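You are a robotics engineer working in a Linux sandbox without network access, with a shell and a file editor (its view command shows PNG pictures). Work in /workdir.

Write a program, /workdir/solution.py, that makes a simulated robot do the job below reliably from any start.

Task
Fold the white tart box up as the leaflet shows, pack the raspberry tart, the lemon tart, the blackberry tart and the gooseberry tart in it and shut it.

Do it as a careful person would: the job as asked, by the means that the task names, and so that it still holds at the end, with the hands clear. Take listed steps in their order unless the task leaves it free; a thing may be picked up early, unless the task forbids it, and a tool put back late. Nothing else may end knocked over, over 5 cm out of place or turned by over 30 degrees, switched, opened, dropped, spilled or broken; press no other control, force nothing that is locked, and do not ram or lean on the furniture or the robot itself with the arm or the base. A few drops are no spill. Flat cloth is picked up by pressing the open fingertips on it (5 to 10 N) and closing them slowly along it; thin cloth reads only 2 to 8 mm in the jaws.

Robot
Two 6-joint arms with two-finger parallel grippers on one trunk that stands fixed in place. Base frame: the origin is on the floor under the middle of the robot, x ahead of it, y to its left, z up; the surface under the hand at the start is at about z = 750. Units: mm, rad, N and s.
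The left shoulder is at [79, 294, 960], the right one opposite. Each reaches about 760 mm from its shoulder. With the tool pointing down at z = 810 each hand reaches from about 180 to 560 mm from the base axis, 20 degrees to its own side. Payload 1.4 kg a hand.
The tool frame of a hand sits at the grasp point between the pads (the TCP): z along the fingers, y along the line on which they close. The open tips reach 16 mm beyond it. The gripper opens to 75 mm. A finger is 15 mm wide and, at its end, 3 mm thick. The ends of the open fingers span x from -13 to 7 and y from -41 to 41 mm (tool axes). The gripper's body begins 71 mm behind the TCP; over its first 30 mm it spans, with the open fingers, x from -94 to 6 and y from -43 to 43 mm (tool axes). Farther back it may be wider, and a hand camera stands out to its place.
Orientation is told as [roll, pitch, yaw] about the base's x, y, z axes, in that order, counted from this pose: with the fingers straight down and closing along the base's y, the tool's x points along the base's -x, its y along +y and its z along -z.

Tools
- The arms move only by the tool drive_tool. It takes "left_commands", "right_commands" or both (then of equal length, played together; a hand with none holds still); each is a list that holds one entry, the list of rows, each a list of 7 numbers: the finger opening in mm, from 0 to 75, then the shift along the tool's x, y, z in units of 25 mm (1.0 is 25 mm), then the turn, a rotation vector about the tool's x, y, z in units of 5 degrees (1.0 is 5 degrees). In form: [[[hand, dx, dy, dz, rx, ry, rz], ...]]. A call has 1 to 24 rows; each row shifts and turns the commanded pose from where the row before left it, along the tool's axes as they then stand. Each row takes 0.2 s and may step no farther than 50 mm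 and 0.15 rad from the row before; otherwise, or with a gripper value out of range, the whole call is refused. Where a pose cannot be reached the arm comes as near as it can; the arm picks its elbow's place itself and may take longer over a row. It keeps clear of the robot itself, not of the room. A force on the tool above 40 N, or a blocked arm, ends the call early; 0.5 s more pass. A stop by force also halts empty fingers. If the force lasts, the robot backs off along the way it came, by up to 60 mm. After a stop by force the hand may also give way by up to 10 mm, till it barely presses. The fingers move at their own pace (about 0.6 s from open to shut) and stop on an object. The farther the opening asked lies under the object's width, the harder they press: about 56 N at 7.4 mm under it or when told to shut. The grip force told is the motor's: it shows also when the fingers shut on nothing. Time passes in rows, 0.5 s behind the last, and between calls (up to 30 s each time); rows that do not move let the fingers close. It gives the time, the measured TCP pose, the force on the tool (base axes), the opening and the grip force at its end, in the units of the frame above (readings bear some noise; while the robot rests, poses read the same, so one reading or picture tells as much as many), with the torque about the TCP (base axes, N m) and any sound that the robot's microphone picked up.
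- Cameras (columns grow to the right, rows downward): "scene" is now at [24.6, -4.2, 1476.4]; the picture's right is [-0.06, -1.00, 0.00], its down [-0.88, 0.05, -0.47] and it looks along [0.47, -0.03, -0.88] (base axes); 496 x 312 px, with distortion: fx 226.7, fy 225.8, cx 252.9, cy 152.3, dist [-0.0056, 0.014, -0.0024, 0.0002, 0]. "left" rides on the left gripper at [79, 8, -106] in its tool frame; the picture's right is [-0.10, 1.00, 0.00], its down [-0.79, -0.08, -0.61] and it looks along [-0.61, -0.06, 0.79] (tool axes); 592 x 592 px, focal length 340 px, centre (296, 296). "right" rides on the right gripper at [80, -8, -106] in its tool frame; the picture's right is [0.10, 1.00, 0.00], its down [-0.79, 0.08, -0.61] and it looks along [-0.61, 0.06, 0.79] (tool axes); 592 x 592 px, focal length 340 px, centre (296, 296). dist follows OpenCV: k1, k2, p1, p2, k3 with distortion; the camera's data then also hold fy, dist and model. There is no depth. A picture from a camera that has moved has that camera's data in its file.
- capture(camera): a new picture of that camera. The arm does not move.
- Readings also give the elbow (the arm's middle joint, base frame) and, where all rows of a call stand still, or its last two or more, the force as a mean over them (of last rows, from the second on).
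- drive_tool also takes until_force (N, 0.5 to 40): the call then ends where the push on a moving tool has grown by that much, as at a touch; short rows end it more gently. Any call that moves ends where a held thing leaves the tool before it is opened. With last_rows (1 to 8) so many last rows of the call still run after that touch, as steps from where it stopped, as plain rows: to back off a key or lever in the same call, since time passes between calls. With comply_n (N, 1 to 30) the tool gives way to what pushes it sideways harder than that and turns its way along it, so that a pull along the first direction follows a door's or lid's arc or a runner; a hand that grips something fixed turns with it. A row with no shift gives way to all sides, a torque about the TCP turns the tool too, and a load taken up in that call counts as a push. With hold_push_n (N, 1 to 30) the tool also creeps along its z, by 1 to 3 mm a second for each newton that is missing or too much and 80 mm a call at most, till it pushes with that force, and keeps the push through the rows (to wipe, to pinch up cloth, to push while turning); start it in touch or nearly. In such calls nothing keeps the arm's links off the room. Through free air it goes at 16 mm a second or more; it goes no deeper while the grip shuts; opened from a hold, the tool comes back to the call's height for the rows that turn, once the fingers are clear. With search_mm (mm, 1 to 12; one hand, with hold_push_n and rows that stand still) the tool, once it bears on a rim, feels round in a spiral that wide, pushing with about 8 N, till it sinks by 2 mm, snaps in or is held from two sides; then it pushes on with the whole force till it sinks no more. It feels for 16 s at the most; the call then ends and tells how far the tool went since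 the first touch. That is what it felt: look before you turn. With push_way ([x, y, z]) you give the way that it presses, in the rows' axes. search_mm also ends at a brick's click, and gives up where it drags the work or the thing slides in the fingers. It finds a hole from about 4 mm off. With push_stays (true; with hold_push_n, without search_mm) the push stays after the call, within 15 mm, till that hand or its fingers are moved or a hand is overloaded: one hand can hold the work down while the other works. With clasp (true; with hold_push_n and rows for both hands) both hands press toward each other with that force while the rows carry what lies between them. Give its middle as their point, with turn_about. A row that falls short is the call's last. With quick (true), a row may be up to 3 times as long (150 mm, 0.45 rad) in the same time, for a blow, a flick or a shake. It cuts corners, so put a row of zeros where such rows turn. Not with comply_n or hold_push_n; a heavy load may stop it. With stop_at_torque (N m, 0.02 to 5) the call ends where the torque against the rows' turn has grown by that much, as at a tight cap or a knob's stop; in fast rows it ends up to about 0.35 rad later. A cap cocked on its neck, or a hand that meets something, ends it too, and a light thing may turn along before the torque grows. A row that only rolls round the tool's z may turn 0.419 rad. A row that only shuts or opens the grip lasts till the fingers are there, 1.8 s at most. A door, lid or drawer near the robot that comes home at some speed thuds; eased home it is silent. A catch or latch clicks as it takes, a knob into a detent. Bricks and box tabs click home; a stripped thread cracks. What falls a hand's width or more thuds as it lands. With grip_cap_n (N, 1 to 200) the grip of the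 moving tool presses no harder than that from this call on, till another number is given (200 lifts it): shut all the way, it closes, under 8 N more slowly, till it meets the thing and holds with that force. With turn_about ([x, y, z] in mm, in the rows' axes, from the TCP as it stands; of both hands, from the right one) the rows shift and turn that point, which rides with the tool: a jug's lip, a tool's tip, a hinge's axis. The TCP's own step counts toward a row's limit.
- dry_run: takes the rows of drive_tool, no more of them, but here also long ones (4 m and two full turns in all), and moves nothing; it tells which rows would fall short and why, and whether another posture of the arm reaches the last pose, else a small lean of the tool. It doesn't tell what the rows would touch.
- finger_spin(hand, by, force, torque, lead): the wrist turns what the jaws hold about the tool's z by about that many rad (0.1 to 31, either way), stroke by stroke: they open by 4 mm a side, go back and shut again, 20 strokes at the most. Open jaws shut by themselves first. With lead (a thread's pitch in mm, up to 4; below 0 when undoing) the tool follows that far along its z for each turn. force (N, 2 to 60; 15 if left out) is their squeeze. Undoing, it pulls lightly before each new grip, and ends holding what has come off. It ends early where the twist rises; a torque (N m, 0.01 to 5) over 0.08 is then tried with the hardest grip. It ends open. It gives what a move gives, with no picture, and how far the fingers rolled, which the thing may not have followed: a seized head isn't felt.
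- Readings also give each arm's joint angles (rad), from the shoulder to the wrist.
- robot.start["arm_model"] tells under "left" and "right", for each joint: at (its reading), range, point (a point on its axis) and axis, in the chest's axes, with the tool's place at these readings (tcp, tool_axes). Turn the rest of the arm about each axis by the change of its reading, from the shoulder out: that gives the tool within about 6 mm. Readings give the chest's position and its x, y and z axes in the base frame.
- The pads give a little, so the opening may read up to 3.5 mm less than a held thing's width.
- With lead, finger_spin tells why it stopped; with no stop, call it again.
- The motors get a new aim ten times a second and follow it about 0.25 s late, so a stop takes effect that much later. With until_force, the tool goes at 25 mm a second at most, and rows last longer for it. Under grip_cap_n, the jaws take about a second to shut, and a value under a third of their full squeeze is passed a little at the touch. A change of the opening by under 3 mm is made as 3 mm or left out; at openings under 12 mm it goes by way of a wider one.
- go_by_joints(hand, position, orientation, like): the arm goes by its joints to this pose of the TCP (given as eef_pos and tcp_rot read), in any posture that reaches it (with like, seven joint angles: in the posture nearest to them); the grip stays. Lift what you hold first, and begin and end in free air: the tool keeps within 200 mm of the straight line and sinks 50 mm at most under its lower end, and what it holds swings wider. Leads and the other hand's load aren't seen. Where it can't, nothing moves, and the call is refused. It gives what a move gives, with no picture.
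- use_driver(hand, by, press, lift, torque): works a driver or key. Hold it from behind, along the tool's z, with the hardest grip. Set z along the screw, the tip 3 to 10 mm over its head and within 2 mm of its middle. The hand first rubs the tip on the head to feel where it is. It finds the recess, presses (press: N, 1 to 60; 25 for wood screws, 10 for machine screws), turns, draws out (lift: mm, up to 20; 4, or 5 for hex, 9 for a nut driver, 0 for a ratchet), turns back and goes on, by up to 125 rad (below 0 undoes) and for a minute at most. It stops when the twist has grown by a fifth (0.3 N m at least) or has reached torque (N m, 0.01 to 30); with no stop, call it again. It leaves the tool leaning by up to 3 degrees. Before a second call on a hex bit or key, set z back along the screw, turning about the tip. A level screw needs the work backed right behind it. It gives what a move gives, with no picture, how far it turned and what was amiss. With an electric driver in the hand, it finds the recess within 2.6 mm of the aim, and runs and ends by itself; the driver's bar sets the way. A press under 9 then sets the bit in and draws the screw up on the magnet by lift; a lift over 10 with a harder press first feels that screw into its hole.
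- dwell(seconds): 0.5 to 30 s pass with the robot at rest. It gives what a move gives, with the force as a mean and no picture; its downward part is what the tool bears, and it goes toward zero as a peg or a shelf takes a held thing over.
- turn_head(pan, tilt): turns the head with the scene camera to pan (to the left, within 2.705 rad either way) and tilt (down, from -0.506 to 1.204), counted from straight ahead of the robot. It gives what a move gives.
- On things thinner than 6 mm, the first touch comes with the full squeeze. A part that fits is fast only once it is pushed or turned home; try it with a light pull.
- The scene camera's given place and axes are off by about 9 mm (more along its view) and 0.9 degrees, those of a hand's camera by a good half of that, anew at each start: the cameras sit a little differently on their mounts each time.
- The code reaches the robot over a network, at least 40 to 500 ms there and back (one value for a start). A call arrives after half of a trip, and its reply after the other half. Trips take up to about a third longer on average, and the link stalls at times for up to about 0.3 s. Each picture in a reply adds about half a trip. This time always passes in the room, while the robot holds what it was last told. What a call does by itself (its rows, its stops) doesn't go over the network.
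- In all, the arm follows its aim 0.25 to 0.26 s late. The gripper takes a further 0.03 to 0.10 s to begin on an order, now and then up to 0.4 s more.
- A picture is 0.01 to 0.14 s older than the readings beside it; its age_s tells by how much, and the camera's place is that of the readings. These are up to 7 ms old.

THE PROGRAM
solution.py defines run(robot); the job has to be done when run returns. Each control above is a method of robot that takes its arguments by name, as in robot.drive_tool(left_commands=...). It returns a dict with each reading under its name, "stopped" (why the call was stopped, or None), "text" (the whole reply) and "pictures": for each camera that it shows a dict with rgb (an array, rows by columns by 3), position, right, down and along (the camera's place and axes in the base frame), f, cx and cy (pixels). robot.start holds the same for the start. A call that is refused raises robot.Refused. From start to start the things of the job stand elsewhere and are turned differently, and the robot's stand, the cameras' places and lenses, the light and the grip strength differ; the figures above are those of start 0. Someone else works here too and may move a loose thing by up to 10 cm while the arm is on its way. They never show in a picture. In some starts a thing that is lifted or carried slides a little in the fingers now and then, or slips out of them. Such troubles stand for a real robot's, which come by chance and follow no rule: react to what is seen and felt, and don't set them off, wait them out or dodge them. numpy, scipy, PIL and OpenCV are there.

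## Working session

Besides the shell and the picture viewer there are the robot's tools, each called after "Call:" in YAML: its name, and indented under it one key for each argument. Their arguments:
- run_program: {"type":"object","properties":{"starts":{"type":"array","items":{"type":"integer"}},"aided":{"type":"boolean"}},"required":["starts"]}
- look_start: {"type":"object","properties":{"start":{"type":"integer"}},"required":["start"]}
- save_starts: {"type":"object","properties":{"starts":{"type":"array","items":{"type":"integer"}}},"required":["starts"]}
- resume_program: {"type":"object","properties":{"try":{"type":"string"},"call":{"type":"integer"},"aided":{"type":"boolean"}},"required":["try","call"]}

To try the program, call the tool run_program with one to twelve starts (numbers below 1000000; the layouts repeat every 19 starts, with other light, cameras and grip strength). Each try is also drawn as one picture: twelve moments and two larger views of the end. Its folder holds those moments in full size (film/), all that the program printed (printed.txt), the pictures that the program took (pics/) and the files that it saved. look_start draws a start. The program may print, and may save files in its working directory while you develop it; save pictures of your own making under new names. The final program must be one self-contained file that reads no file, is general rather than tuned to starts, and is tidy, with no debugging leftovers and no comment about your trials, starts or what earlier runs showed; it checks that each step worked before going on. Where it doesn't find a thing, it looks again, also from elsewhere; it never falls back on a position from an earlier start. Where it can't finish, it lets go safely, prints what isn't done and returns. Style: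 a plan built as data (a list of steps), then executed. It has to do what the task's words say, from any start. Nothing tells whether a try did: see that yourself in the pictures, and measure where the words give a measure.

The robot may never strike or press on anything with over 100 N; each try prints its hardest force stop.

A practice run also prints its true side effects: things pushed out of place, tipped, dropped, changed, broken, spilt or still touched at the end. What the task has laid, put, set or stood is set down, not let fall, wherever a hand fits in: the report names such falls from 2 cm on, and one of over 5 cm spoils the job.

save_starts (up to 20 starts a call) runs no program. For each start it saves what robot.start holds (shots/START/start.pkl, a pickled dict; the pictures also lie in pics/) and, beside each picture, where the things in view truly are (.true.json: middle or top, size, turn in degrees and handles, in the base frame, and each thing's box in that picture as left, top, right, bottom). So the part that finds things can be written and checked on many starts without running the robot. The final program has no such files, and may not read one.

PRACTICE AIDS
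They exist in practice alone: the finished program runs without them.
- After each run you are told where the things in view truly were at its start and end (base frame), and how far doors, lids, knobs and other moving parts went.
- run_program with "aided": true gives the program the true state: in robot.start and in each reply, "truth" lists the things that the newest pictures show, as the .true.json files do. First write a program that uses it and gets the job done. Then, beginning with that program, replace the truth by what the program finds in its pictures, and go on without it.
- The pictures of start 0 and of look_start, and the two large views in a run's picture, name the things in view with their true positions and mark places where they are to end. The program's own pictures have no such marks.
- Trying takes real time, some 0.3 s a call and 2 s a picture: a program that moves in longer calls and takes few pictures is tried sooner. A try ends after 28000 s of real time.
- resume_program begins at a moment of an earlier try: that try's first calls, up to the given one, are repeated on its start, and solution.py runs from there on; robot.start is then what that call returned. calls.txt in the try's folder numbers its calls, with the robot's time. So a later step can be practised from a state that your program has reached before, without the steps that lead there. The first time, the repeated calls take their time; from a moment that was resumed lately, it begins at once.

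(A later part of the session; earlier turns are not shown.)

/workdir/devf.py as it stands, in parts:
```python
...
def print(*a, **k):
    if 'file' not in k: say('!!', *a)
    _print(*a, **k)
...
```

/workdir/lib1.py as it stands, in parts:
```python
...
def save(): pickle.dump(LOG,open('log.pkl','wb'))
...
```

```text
truly, parts that move: white tart box right front ear turns from 90 (shut) to 0 (open) degrees: -0 at the start, -27.8 to 137.9 on the way, 89.6 at the end; white tart box inner wall turns from 90 (shut) to 0 (open) degrees: 0 at the start, 0 to 110.4 on the way, 98.6 at the end; white tart box wall top turns from 90 (shut) to 0 (open) degrees: -0 at the start, -0.2 to 109.4 on the way, 80.5 at the end; white tart box front wall turns from 90 (shut) to 0 (open) degrees: -0 at the start, -1.9 to 90.7 on the way, 89.5 at the end; white tart box right side turns from 90 (shut) to 0 (open) degrees: 0 at the start, 0 to 148 on the way, 89.4 at the end; white tart box left front ear turns from 90 (shut) to 0 (open) degrees: -0 at the start, -31.6 to 140 on the way, 89.6 at the end; white tart box left side turns from 90 (shut) to 0 (open) degrees: 0 at the start, 0 to 149.1 on the way, 91.5 at the end; white tart box right back ear turns from 90 (shut) to 0 (open) degrees: 0 at the start, -27.8 to 148.9 on the way, 89.5 at the end
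The box is folded, packed and shut.

start 1002: the program ran to its end; ended at 1535 s after 553 calls; force stops 0; side effects: none; picture: runs/133_start1002/film.png
truly, at the start (base frame, mm): white tart box middle [350.0, -206.0, 751.0], turned 161.0 degrees; raspberry tart middle [378.0, 179.0, 763.0], turned -114.0 degrees; white tart box inside top [349.0, -208.0, 753.0], turned 161.0 degrees; lemon tart middle [343.0, 100.0, 763.0], turned -114.0 degrees; blackberry tart middle [456.0, 145.0, 763.0], turned -114.0 degrees; gooseberry tart middle [422.0, 66.0, 763.0], turned -114.0 degrees; white tart box right side middle [245.0, -170.0, 751.0], turned to 0.0 degrees (shut 90.0, open 0.0); white tart box right front ear middle [284.0, -59.0, 751.0], turned to -0.0 degrees (shut 90.0, open 0.0); white tart box front wall middle [388.0, -96.0, 751.0], turned to -0.0 degrees (shut 90.0, open 0.0); small baking sheet middle [400.0, 123.0, 755.0], turned -114.0 degrees; white tart box wall top middle [397.0, -70.0, 751.0], turned to -0.0 degrees (shut 90.0, open 0.0); white tart box inner wall middle [406.0, -44.0, 751.0], turned to 0.0 degrees (shut 90.0, open 0.0); white tart box right back ear middle [207.0, -279.0, 751.0], turned to 0.0 degrees (shut 90.0, open 0.0); white tart box back wall middle [312.0, -316.0, 751.0], turned to -0.0 degrees (shut 90.0, open 0.0); white tart box left side middle [455.0, -242.0, 751.0], turned to 0.0 degrees (shut 90.0, open 0.0); white tart box left front ear middle [493.0, -131.0, 751.0], turned to -0.0 degrees (shut 90.0, open 0.0)
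truly, at the end (base frame, mm): white tart box middle [388.0, -125.0, 751.0], turned -179.0 degrees; raspberry tart middle [417.0, -159.0, 762.0], turned -113.0 degrees; white tart box inside top [389.0, -126.0, 753.0], turned -179.0 degrees; lemon tart middle [351.0, -163.0, 762.0], turned -114.0 degrees; blackberry tart middle [420.0, -105.0, 762.0], turned -82.0 degrees; white tart box right back ear middle [332.0, -215.0, 775.0], turned to 89.5 degrees (shut 90.0, open 0.0); white tart box back wall middle [391.0, -217.0, 776.0], turned to 87.6 degrees (shut 90.0, open 0.0); white tart box right lid wing middle [309.0, -131.0, 778.0], turned to 98.0 degrees (shut 90.0, open 0.0); white tart box right side middle [302.0, -127.0, 776.0], turned to 91.1 degrees (shut 90.0, open 0.0); white tart box left back ear middle [449.0, -212.0, 775.0], turned to 89.5 degrees (shut 90.0, open 0.0); white tart box lid middle [389.0, -132.0, 797.0], turned to 94.6 degrees (shut 90.0, open 0.0); small baking sheet middle [400.0, 123.0, 755.0], turned -114.0 degrees; white tart box left side middle [474.0, -123.0, 776.0], turned to 91.4 degrees (shut 90.0, open 0.0); white tart box wall top middle [386.0, -36.0, 801.0], turned to 81.0 degrees (shut 90.0, open 0.0); white tart box lid flap middle [386.0, -45.0, 774.0], turned to 85.2 degrees (shut 90.0, open 0.0); white tart box inner wall middle [386.0, -40.0, 777.0], turned to 98.0 degrees (shut 90.0, open 0.0)
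truly, parts that move: white tart box right side turns from 90 (shut) to 0 (open) degrees: 0 at the start, 0 to 148.1 on the way, 91.1 at the end; white tart box right front ear turns from 90 (shut) to 0 (open) degrees: -0 at the start, -27.8 to 139 on the way, 89.6 at the end; white tart box front wall turns from 90 (shut) to 0 (open) degrees: -0 at the start, -1.4 to 90.5 on the way, 89.5 at the end; white tart box wall top turns from 90 (shut) to 0 (open) degrees: -0 at the start, -0.2 to 105.9 on the way, 81 at the end; white tart box inner wall turns from 90 (shut) to 0 (open) degrees: 0 at the start, 0 to 110.5 on the way, 98 at the end; white tart box right back ear turns from 90 (shut) to 0 (open) degrees: 0 at the start, -27.8 to 148.8 on the way, 89.5 at the end; white tart box back wall turns from 90 (shut) to 0 (open) degrees: -0 at the start, -2.1 to 90.5 on the way, 87.6 at the end; white tart box left side turns from 90 (shut) to 0 (open) degrees: 0 at the start, 0 to 149.9 on the way, 91.4 at the end
The box is folded, packed and shut.
```

```bash
cd /workdir && md5sum solution.py final_133.py && ls runs | grep '^133' && ls runs/133_start1007 runs/133_start1007/film && ls runs/133_start1007/pics | tail -30 && cat runs/133_start1007/printed.txt
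```

```text
49e2b2e21ec14efdac45ff0e633f4929  solution.py
49e2b2e21ec14efdac45ff0e633f4929  final_133.py
133_start1002
133_start1007
133_start1008
133_start1010
133_start1012
133_start1014
133_start1016
133_start1018
133_start1020
133_start1022
133_start1023
133_start1025
runs/133_start1007:
calls.txt
film
film.png
pics
printed.txt
solution.py

runs/133_start1007/film:
00_0s.png
01_54s.png
02_127s.png
03_219s.png
04_352s.png
05_561s.png
06_860s.png
07_1073s.png
08_1202s.png
09_1402s.png
10_1669s.png
11_1748s.png
560_left.json
560_left.png
564_right.json
564_right.png
567_scene.json
567_scene.png
569_right.json
569_right.png
571_right.json
571_right.png
573_scene.json
573_scene.png
575_right.json
575_right.png
577_right.json
577_right.png
579_scene.json
579_scene.png
581_right.json
581_right.png
583_right.json
583_right.png
611_scene.json
611_scene.png
614_left.json
614_left.png
623_scene.json
623_scene.png
626_left.json
626_left.png
pack the raspberry tart: stopped in row 5 (right hand): the held thing left the tool; the commanded pose is now the measured one
The box is folded, packed and shut.
```

```bash
cd /workdir && wc solution.py && grep -n "def check_tarts" -A45 solution.py && tail -120 solution.py
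```

```text
  2631  16543 135554 solution.py
2324:def check_tarts(rig):
2325-    """Looks into the box once more; a tart that is not seen in its place is seen to."""
2326-    rig.inspect({})
2327-    lookouts = [Option(hand, lean / 10, [at_tart(np.zeros(2), yaw, lean, 75).but(shift=130 * EZ)])
2328-                for hand, yaw, lean in product(HANDS, range(0, 360, 30), TART_LEANS)]
2329-    hand, _, (pose,), _ = choose(rig, [option for option in lookouts if rig.shape.gap(option.poses[0].balls()) > 25])
2330-    rig.park(OTHER[hand])
2331-    rig.travel(hand, pose)
2332-    seen = spot_tarts(rig, hand, np.zeros(3))
2333-    for name in FILLINGS:
2334-        if name not in seen or np.abs(seen[name][:2] - SLOTS[name]).max() > 20:
2335-            pack(rig, name)
2336-
2337-
2338-# ---------------------------------------------------------------- the lid
2339-
2340-
2341-def slanted(slope, sideways, yaw):
2342-    """A hand whose fingers point down and by slope toward the box's front."""
2343-    return about(EX, slope) @ about(EY, -sideways) @ attitude(yaw)
2344-
2345-
2346-def lid_options(rig):
2347-    """Ways for a finger tip to raise the lid from behind and bring it over until the wings are between the sides.
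2348-
2349-    Each row has the angles of the back wall and the lid, how far from its crease the lid is pushed, and the way gone.
2350-    A lid that already leans over is pushed near its crease, so that its wings can ride over the back ears.
2351-    """
2352-    wall, lid = rig.shape["back wall"], max(rig.shape["lid"], 0)
2353-    rows = [(wall - 8, 0, 152, 0), (wall + 10, 3, 160, 0.1), (65, 8, 160, 0.3), (90, 12, 152, 0.5), (91, 30, 130, 0.6),
2354-            (91, 48, 104, 0.7), (91, 62, 90, 0.8)]
2355-    if lid > 35:
2356-        rows = [(back, over, max(30, 90 * gone - 15), gone) for back, over, _, gone in rows]
2357-    stages = [with_lid(rig.shape, np.clip(back, wall - 8, 91), max(over, lid)) for back, over, _, _ in rows]
2358-    options = []
2359-    for yaw, first, middle, sideways in product(range(0, 360, 45), (50, 70), (30, 45, 60), (0, 25, 40, 55)):
2360-        slopes = np.interp([row[3] for row in rows], (0, 0.5, 1), (first, middle, 38))
2361-        poses = [Pose(stage.point("lid", (-20 * gone, PANELS["lid"].hinge[1] - far, -2)), slanted(slope, sideways, yaw))
2362-                 for stage, (_, _, far, gone), slope in zip(stages, rows, slopes)]
2363-        gap = min(stage.gap(pose.but(shift=-4 * stage.places["lid"][0][:, 2]).balls())
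2364-                  for stage, pose in zip(stages, poses))
2365-        if gap > -4:
2366-            options.append(Option("right", (70 - first + abs(45 - middle)) / 10 + max(0, sideways - 40) / 5,
2367-                                  [poses[0].back(50)] + poses))
2368-    return options
2369-
    rig.go(hand, level, speed=5, rest=2)
    rig.go(hand, level.but(push=-4 * EZ), rest=12)
    rig.go(hand, level.but(shift=14 * EZ), speed=5)
    rig.go(hand, above)
    rig.shape = with_lid(rig.shape, 88, 92, 92)


def is_tucked(shape):
    return shape["flap"] >= 80 and shape["back wall"] + shape["lid"] > 150


def mend_lid(rig):
    """Bends a wing or the flap again that has given way."""
    if sum(rig.shape[hinge] for hinge in HINGES) < 85:
        rig.inspect(dict.fromkeys(WINGS, (0, 116)))
        for name in WINGS:
            if rig.shape[name] < 85:
                bend_wing(rig, name)
    rig.inspect({"flap": (-20, 84)})
    if rig.shape["flap"] < 45:
        fold_flap(rig, "flap", FLAP_FOLD, SHUTTING_PLACE)


def shut_lid(rig):
    """Shuts the lid from wherever it stands, and looks whether it has stayed shut."""
    if rig.attempt in (1, 3) and sum(rig.shape[hinge] for hinge in HINGES) < 125:
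        mend_lid(rig)
    for action in (lower_lid, press_lid)[is_tucked(rig.shape):]:
        action(rig)
        see_lid(rig)
        if not is_tucked(rig.shape):
            raise Trouble("the flap is not inside the front wall")
    if min(rig.shape[name] for name in WINGS) < 45:
        raise Trouble("a wing has stayed outside")
    if sum(rig.shape[hinge] for hinge in HINGES) < 177 - 2 * rig.attempt:
        raise Trouble("the lid does not lie level")


# ---------------------------------------------------------------- the plan

# wanted: the least angles that creases must keep for the step to count; moved: the creases that it may leave anywhere;
# look: how to see what a failed attempt has left, if the usual way does not serve.
Step = namedtuple("Step", "name action arguments wanted moved look", defaults=[(), {}, (), None])
EARS = ("far front ear", "far back ear", "near back ear", "near front ear")
PLAN = [
    Step("find the blank and the tarts", find_things),
    Step("learn the arms' errors", calibrate),
    Step("stand one side up", stand_sides, (1,), moved=SIDES),
    Step("stand the other side up", stand_sides, (2,), moved=SIDES),
    Step("turn the four ears in", fold_ears, (EARS,), dict.fromkeys(EARS, 60)),
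    Step("raise the front wall", tip_box, ("front wall", 78, 96, 35, (390, -275, 5)), {"front wall": 24}),
    Step("bend the wall top over", bend_wall_top, (), {"wall top": 42}, ("front wall",)),
    Step("lock the inner wall", hem, moved=("front wall", "wall top", "inner wall")),
    Step("raise the back wall", raise_back_wall, (), {"back wall": 18}),
    Step("start the near wing", bend_wing, ("near wing",), {"near wing": 48}),
    *(Step(f"bend the {name}", bend_wing, (name,), {name: 72}) for name in WINGS[::-1]),
    *(Step(f"press the {name} in", press_wing, (name,), {name: 94}) for name in WINGS),
    Step("fold the flap in", fold_flap, ("flap", FLAP_FOLD, SHUTTING_PLACE), {"flap": 55}),
    Step("set the box ready", make_ready),
    *(Step(f"pack the {name} tart", pack, (name,)) for name in FILLINGS),
    Step("see that all four are in", check_tarts),
    Step("shut the lid", shut_lid, look=see_lid),
]
SETBACKS = Trouble, ValueError, IndexError  # A search that has nothing to choose from raises the latter two.


def let_go(rig):
    """Opens the hands where they are and draws them back into free air."""
    for hand, arm in rig.arms.items():
        arm.holding = False
        if not rig.is_parked(hand):
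            with suppress(Trouble):
                pose = rig.where(hand)
                wide = pose.but(width=min(max(pose.width + 14, 60), 75))
                rig.go(hand, pose.but(width=pose.width + 14), wide, rest=3, cap=200)
                rig.go(hand, wide.back(45), wide.back(45).but(shift=25 * EZ), speed=10)


def recover(rig, step):
    """Lets go and looks how things stand; says whether that has become clear."""
    let_go(rig)
    names = [name for name in (*step.wanted, *step.moved) if name not in SIDES + EARS or rig.shape[name] < 77]
    unsure = {name: (-22, min(rig.shape[name] + 45, 88)) if name in EARS else (0, step.wanted.get(name, 74) + 28)
              for name in names}
    with suppress(*SETBACKS):
        if step.look:
            step.look(rig)
        elif rig.tints:
            rig.survey(unsure)
            rig.inspect(unsure, 20, 6)
        return True
    return False


def carry_out(rig, step):
    """Tries a step until it is seen to have worked; says whether it has."""
    for attempt in range(5):
        rig.attempt = attempt
        try:
            step.action(rig, *step.arguments)
        except SETBACKS as trouble:
            print(f"{step.name}: {trouble}")
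            if not (recover(rig, step) and step.wanted):
                continue
        if all(rig.shape[name] >= least - 2 * attempt for name, least in step.wanted.items()):
            return True
    return False


def run(robot):
    rig = Rig(robot)
    for i, step in enumerate(PLAN):
        if not carry_out(rig, step):
            let_go(rig)
            print("Not done:", "; ".join(rest.name for rest in PLAN[i:]))
            break
    else:
        print("The box is folded, packed and shut.")
    with suppress(*SETBACKS):
        rig.park(*HANDS)
```

```bash
cd /workdir && cat > chk133.py <<'E'
import glob,os,json,sys,numpy as np,cv2
from PIL import Image,ImageDraw
S=[1007,1008,1010,1012,1014,1016,1018,1020,1022,1023,1025,1002]
for s in S:
    ps=sorted(glob.glob(f'runs/133_start{s}/pics/*.png'))
    print(s,[os.path.basename(p)[:-4] for p in ps[-12:]])
E
python3 chk133.py; tail -75 runs/133_start1007/calls.txt | cut -c1-110 | head -30
```

```text
1007 ['569_right', '571_right', '573_scene', '575_right', '577_right', '579_scene', '581_right', '583_right', '611_scene', '614_left', '623_scene', '626_left']
1008 ['654_scene', '656_right', '659_left', '661_left', '672_left', '678_left', '680_left', '684_right', '714_scene', '716_right', '723_scene', '725_right']
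1010 ['620_scene', '622_right', '629_scene', '631_right', '635_scene', '637_right', '644_scene', '646_right', '650_scene', '652_right', '659_scene', '661_right']
1012 ['654_scene', '656_right', '659_left', '661_left', '671_left', '677_left', '679_left', '683_right', '712_scene', '714_right', '721_scene', '723_right']
1014 ['582_scene', '584_right', '587_left', '589_left', '600_left', '606_left', '608_left', '612_right', '643_scene', '645_right', '652_scene', '654_right']
1016 ['566_scene', '568_right', '571_left', '573_left', '584_left', '590_left', '592_left', '596_right', '625_scene', '628_right', '637_scene', '639_right']
1018 ['582_scene', '584_right', '586_right', '588_right', '598_right', '604_right', '606_right', '608_right', '639_scene', '641_right', '648_scene', '650_right']
1020 ['578_scene', '580_right', '583_left', '585_left', '597_left', '603_left', '605_left', '609_right', '637_scene', '639_right', '647_scene', '649_right']
1022 ['558_scene', '560_right', '562_right', '564_right', '574_right', '580_right', '582_right', '584_right', '615_scene', '617_right', '624_scene', '626_right']
1023 ['622_right', '625_left', '627_left', '637_left', '643_left', '645_left', '649_right', '679_scene', '682_left', '686_right', '693_scene', '695_right']
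1025 ['658_right', '660_right', '670_right', '676_right', '678_right', '680_right', '682_right', '689_right', '717_scene', '719_right', '726_scene', '728_right']
1002 ['540_scene', '542_right', '545_right', '547_right', '557_right', '563_right', '565_right', '567_right', '597_scene', '599_right', '606_scene', '608_right']
498 1511.9 s capture
499 1514.9 s drive_tool
500 1516.7 s drive_tool
501 1518.7 s drive_tool
502 1522.2 s drive_tool
503 1525.2 s drive_tool
504 1525.7 s capture
505 1530.5 s drive_tool
506 1531.0 s capture
507 1537.4 s drive_tool
508 1538.6 s drive_tool
509 1542.8 s drive_tool
510 1543.3 s capture
511 1547.9 s drive_tool
512 1548.3 s capture
513 1556.0 s drive_tool
514 1556.5 s capture
515 1560.5 s drive_tool
516 1561.1 s capture
517 1566.2 s drive_tool
518 1566.8 s capture
519 1572.1 s drive_tool
520 1572.6 s capture
521 1578.1 s drive_tool
522 1578.6 s capture
523 1583.8 s drive_tool
524 1584.3 s capture
525 1589.3 s drive_tool
526 1589.8 s capture
527 1595.5 s drive_tool
```

```bash
cd /workdir && cat > chk133.py <<'E'
import numpy as np
from PIL import Image,ImageDraw
import glob
P={1007:'583_right',1008:'684_right',1010:None,1012:'683_right',1014:'612_right',1016:'596_right',1018:'608_right',1020:'609_right',1022:'584_right',1023:'649_right',1025:'689_right',1002:'567_right'}
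import os
ps=sorted(glob.glob('runs/133_start1010/pics/*.png'))
nums=[(int(os.path.basename(p).split('_')[0]),os.path.basename(p)[:-4]) for p in ps]
# the last picture before the long gap of the lid's lowering
for a,b in zip(nums[::-1][1:],nums[::-1]):
    if b[0]-a[0]>20:
        P[1010]=a[1];break
W=400
M=Image.new('RGB',(4*W,3*W))
for i,(s,n) in enumerate(P.items()):
    im=Image.open(f'runs/133_start{s}/pics/{n}.png').convert('RGB').resize((W,W),Image.LANCZOS)
    ImageDraw.Draw(im).text((4,4),f'{s} {n}',fill=(255,0,0))
    M.paste(im,(i%4*W,i//4*W))
M.save('v/a.png')
E
python3 chk133.py
```

```text
(no output)
```

View /workdir/v/a.png

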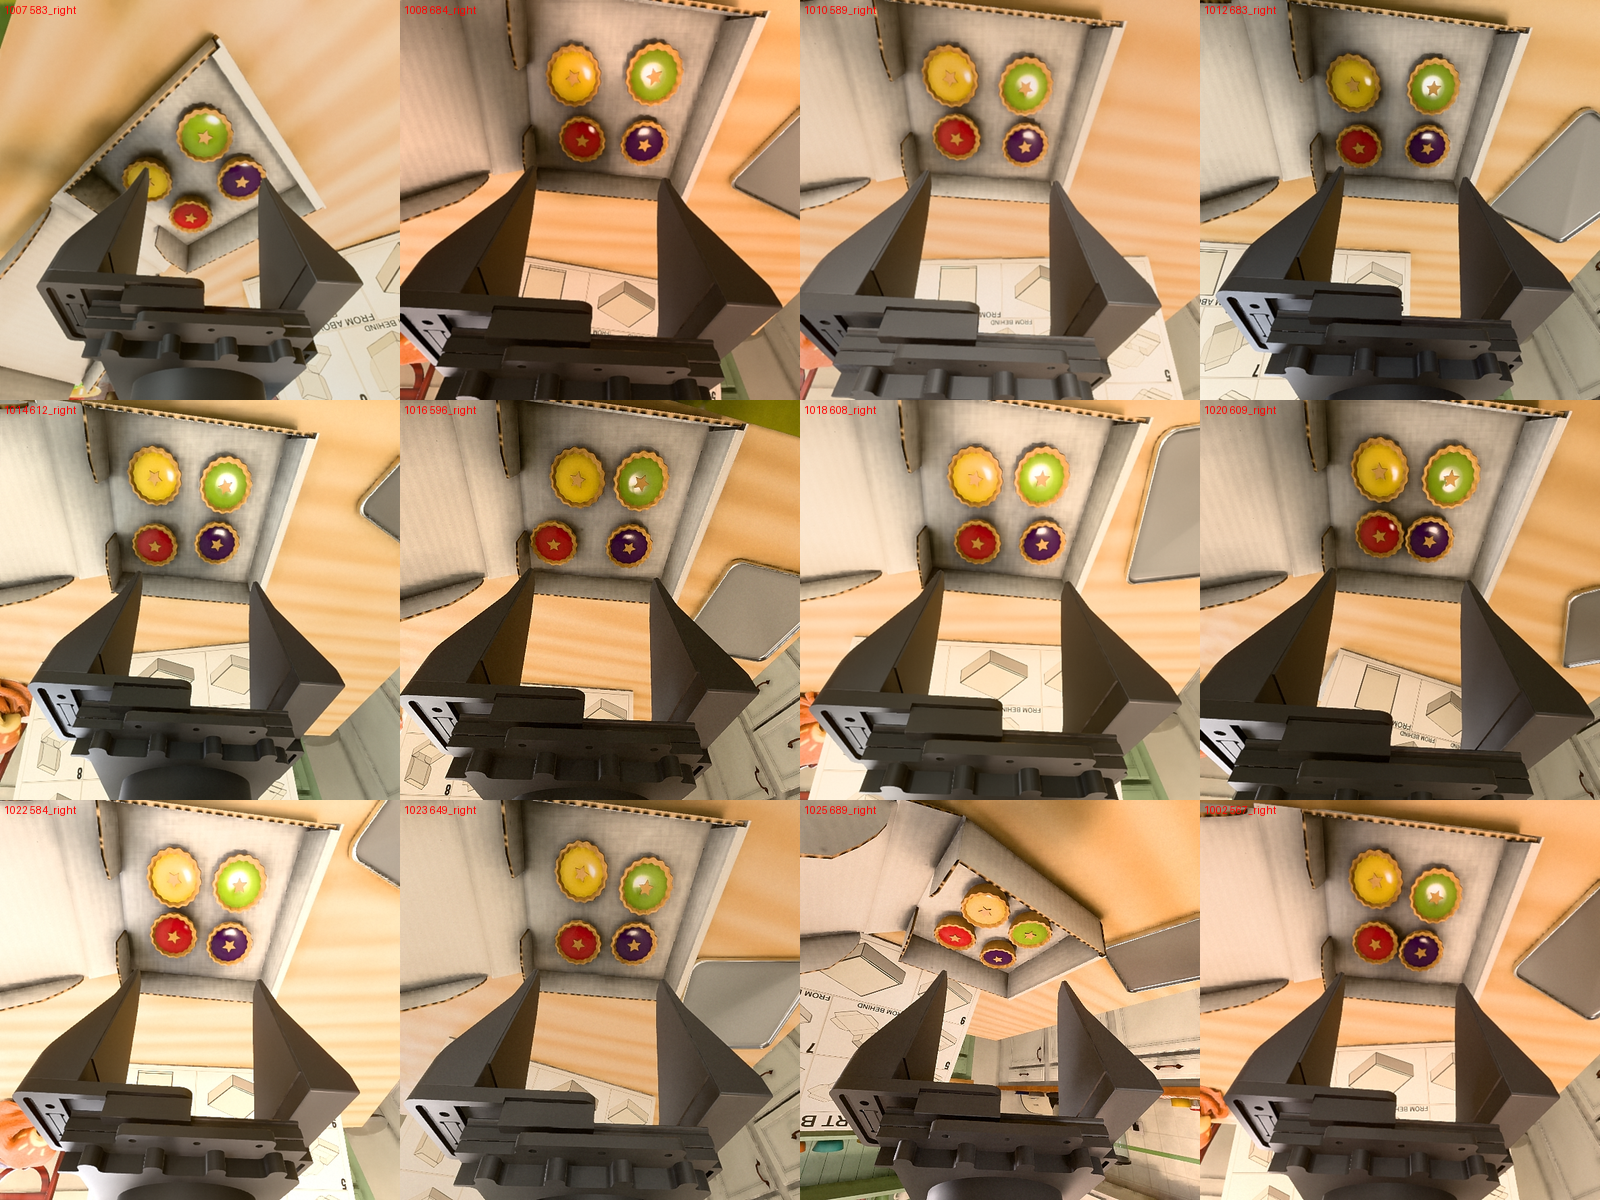

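```bash
cd /workdir && cat > chk133b.py <<'E'
import numpy as np,glob,os
from PIL import Image,ImageDraw
S=[1007,1008,1010,1012,1014,1016,1018,1020,1022,1023,1025,1002]
W=400
M=Image.new('RGB',(4*W,3*W))
for i,s in enumerate(S):
    p=sorted(glob.glob(f'runs/133_start{s}/pics/*.png'))[-1]
    im=Image.open(p).convert('RGB').resize((W,W),Image.LANCZOS)
    ImageDraw.Draw(im).text((4,4),f'{s} {os.path.basename(p)}',fill=(255,0,0))
    M.paste(im,(i%4*W,i//4*W))
M.save('v/a.png')
ims=[Image.open(sorted(glob.glob(f'runs/133_start{s}/film/*.png'))[-1]).convert('RGB') for s in S]
print(ims[0].size)
w,h=ims[0].size
k=450/w
M=Image.new('RGB',(4*450,3*int(h*k)))
for i,(s,im) in enumerate(zip(S,ims)):
    im=im.resize((450,int(h*k)),Image.LANCZOS)
    ImageDraw.Draw(im).text((4,14),f'{s}',fill=(255,0,0))
    M.paste(im,(i%4*450,i//4*int(h*k)))
M.save('v/b.png')
E
python3 chk133b.py; for s in 1007 1008 1010 1012 1014 1016 1018 1020 1022 1023 1025 1002; do echo "== $s"; cat runs/133_start$s/printed.txt; echo; done; grep -n '#' solution.py | cut -c1-150 | head -70; grep -nE "open\(|pickle|truth|imwrite|\.save\(" solution.py
```

```text
(640, 400)
== 1007
pack the raspberry tart: stopped in row 5 (right hand): the held thing left the tool; the commanded pose is now the measured one
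The box is folded, packed and shut.

== 1008
stand one side up: stopped in row 3 (right hand): the force on the tool passed its limit at 40 N (the readings are from after the stop); the commanded pose is now the measured one
pack the raspberry tart: the raspberry tart is not in the jaws
The box is folded, packed and shut.

== 1010
lock the inner wall: stopped in row 5 (right hand): the force on the tool passed its limit at 40 N (the readings are from after the stop); the commanded pose is now the measured one
shut the lid: the lid does not lie level
shut the lid: the lid does not lie level
The box is folded, packed and shut.

== 1012
stand one side up: the side wall does not stay up
The box is folded, packed and shut.

== 1014
turn the four ears in: the box is not where it should be
pack the lemon tart: the lemon tart has moved
The box is folded, packed and shut.

== 1016
pack the raspberry tart: stopped in row 10 (left hand): the held thing left the tool; the commanded pose is now the measured one
The box is folded, packed and shut.

== 1018
stand the other side up: stopped in row 1 (right hand): the force on the tool passed its limit at 40 N (the readings are from after the stop); the commanded pose is now the measured one
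pack the lemon tart: the lemon tart has moved
The box is folded, packed and shut.

== 1020
fold the flap in: the box is not where it should be
The box is folded, packed and shut.

== 1022
fold the flap in: the box is not where it should be
fold the flap in: the box is not where it should be
The box is folded, packed and shut.

== 1023
stand the other side up: stopped in row 1 (right hand): the force on the tool passed its limit at 40 N (the readings are from after the stop); the commanded pose is now the measured one
fold the flap in: the box is not where it should be
pack the raspberry tart: the raspberry tart has moved
The box is folded, packed and shut.

== 1025
The box is folded, packed and shut.

== 1002
The box is folded, packed and shut.

29:# ---------------------------------------------------------------- poses and kinematics
152:    # The give of each joint in rad per N m: in its motor, which the readings show, and behind it, which they don't.
155:    # How far friction lets each joint trail its command.
157:    # How far a command keeps from a joint's stop.
249:# ---------------------------------------------------------------- the card
250:# The box frame has its origin on the table under the middle of the base, Y toward the double front wall and
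251:# Z up; the far side is at +X. All measures are those of the flat blank.
388:# ---------------------------------------------------------------- seeing
411:        # Green and blue against red: these tell the card from the wood also in shadows.
738:# ---------------------------------------------------------------- the table and the things on it
740:TART_RADIUS, RIM, SHEET = 26.5, 21.5, 85.0  # A tart's radius and top, and half of the baking sheet's side.
851:# Each filling's green and blue against red, counted from the white card's, and its darkness; how far they may vary.
896:# ---------------------------------------------------------------- the arms
902:    # Joint offsets, sag of three joints per N m, turn and shift of the camera on its mount.
1034:# ---------------------------------------------------------------- moving and looking
1036:# One way to do something: the hand, what speaks against it, its poses in the box frame, and the details.
1373:# ---------------------------------------------------------------- holding and placing the box
1595:# ---------------------------------------------------------------- getting ready
1690:# ---------------------------------------------------------------- the sides
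1862:# ---------------------------------------------------------------- the front and back walls
2015:# ---------------------------------------------------------------- the lid's wings and flap
2129:# ---------------------------------------------------------------- the tarts
2133:TART_GRIP, TART_JAWS = 2.5, 47  # The jaws stop at this force, and in any case at this opening.
2338:# ---------------------------------------------------------------- the lid
2550:# ---------------------------------------------------------------- the plan
2552:# wanted: the least angles that creases must keep for the step to count; moved: the creases that it may leave anywhere;
2553:# look: how to see what a failed attempt has left, if the usual way does not serve.
2575:SETBACKS = Trouble, ValueError, IndexError  # A search that has nothing to choose from raises the latter two.
```

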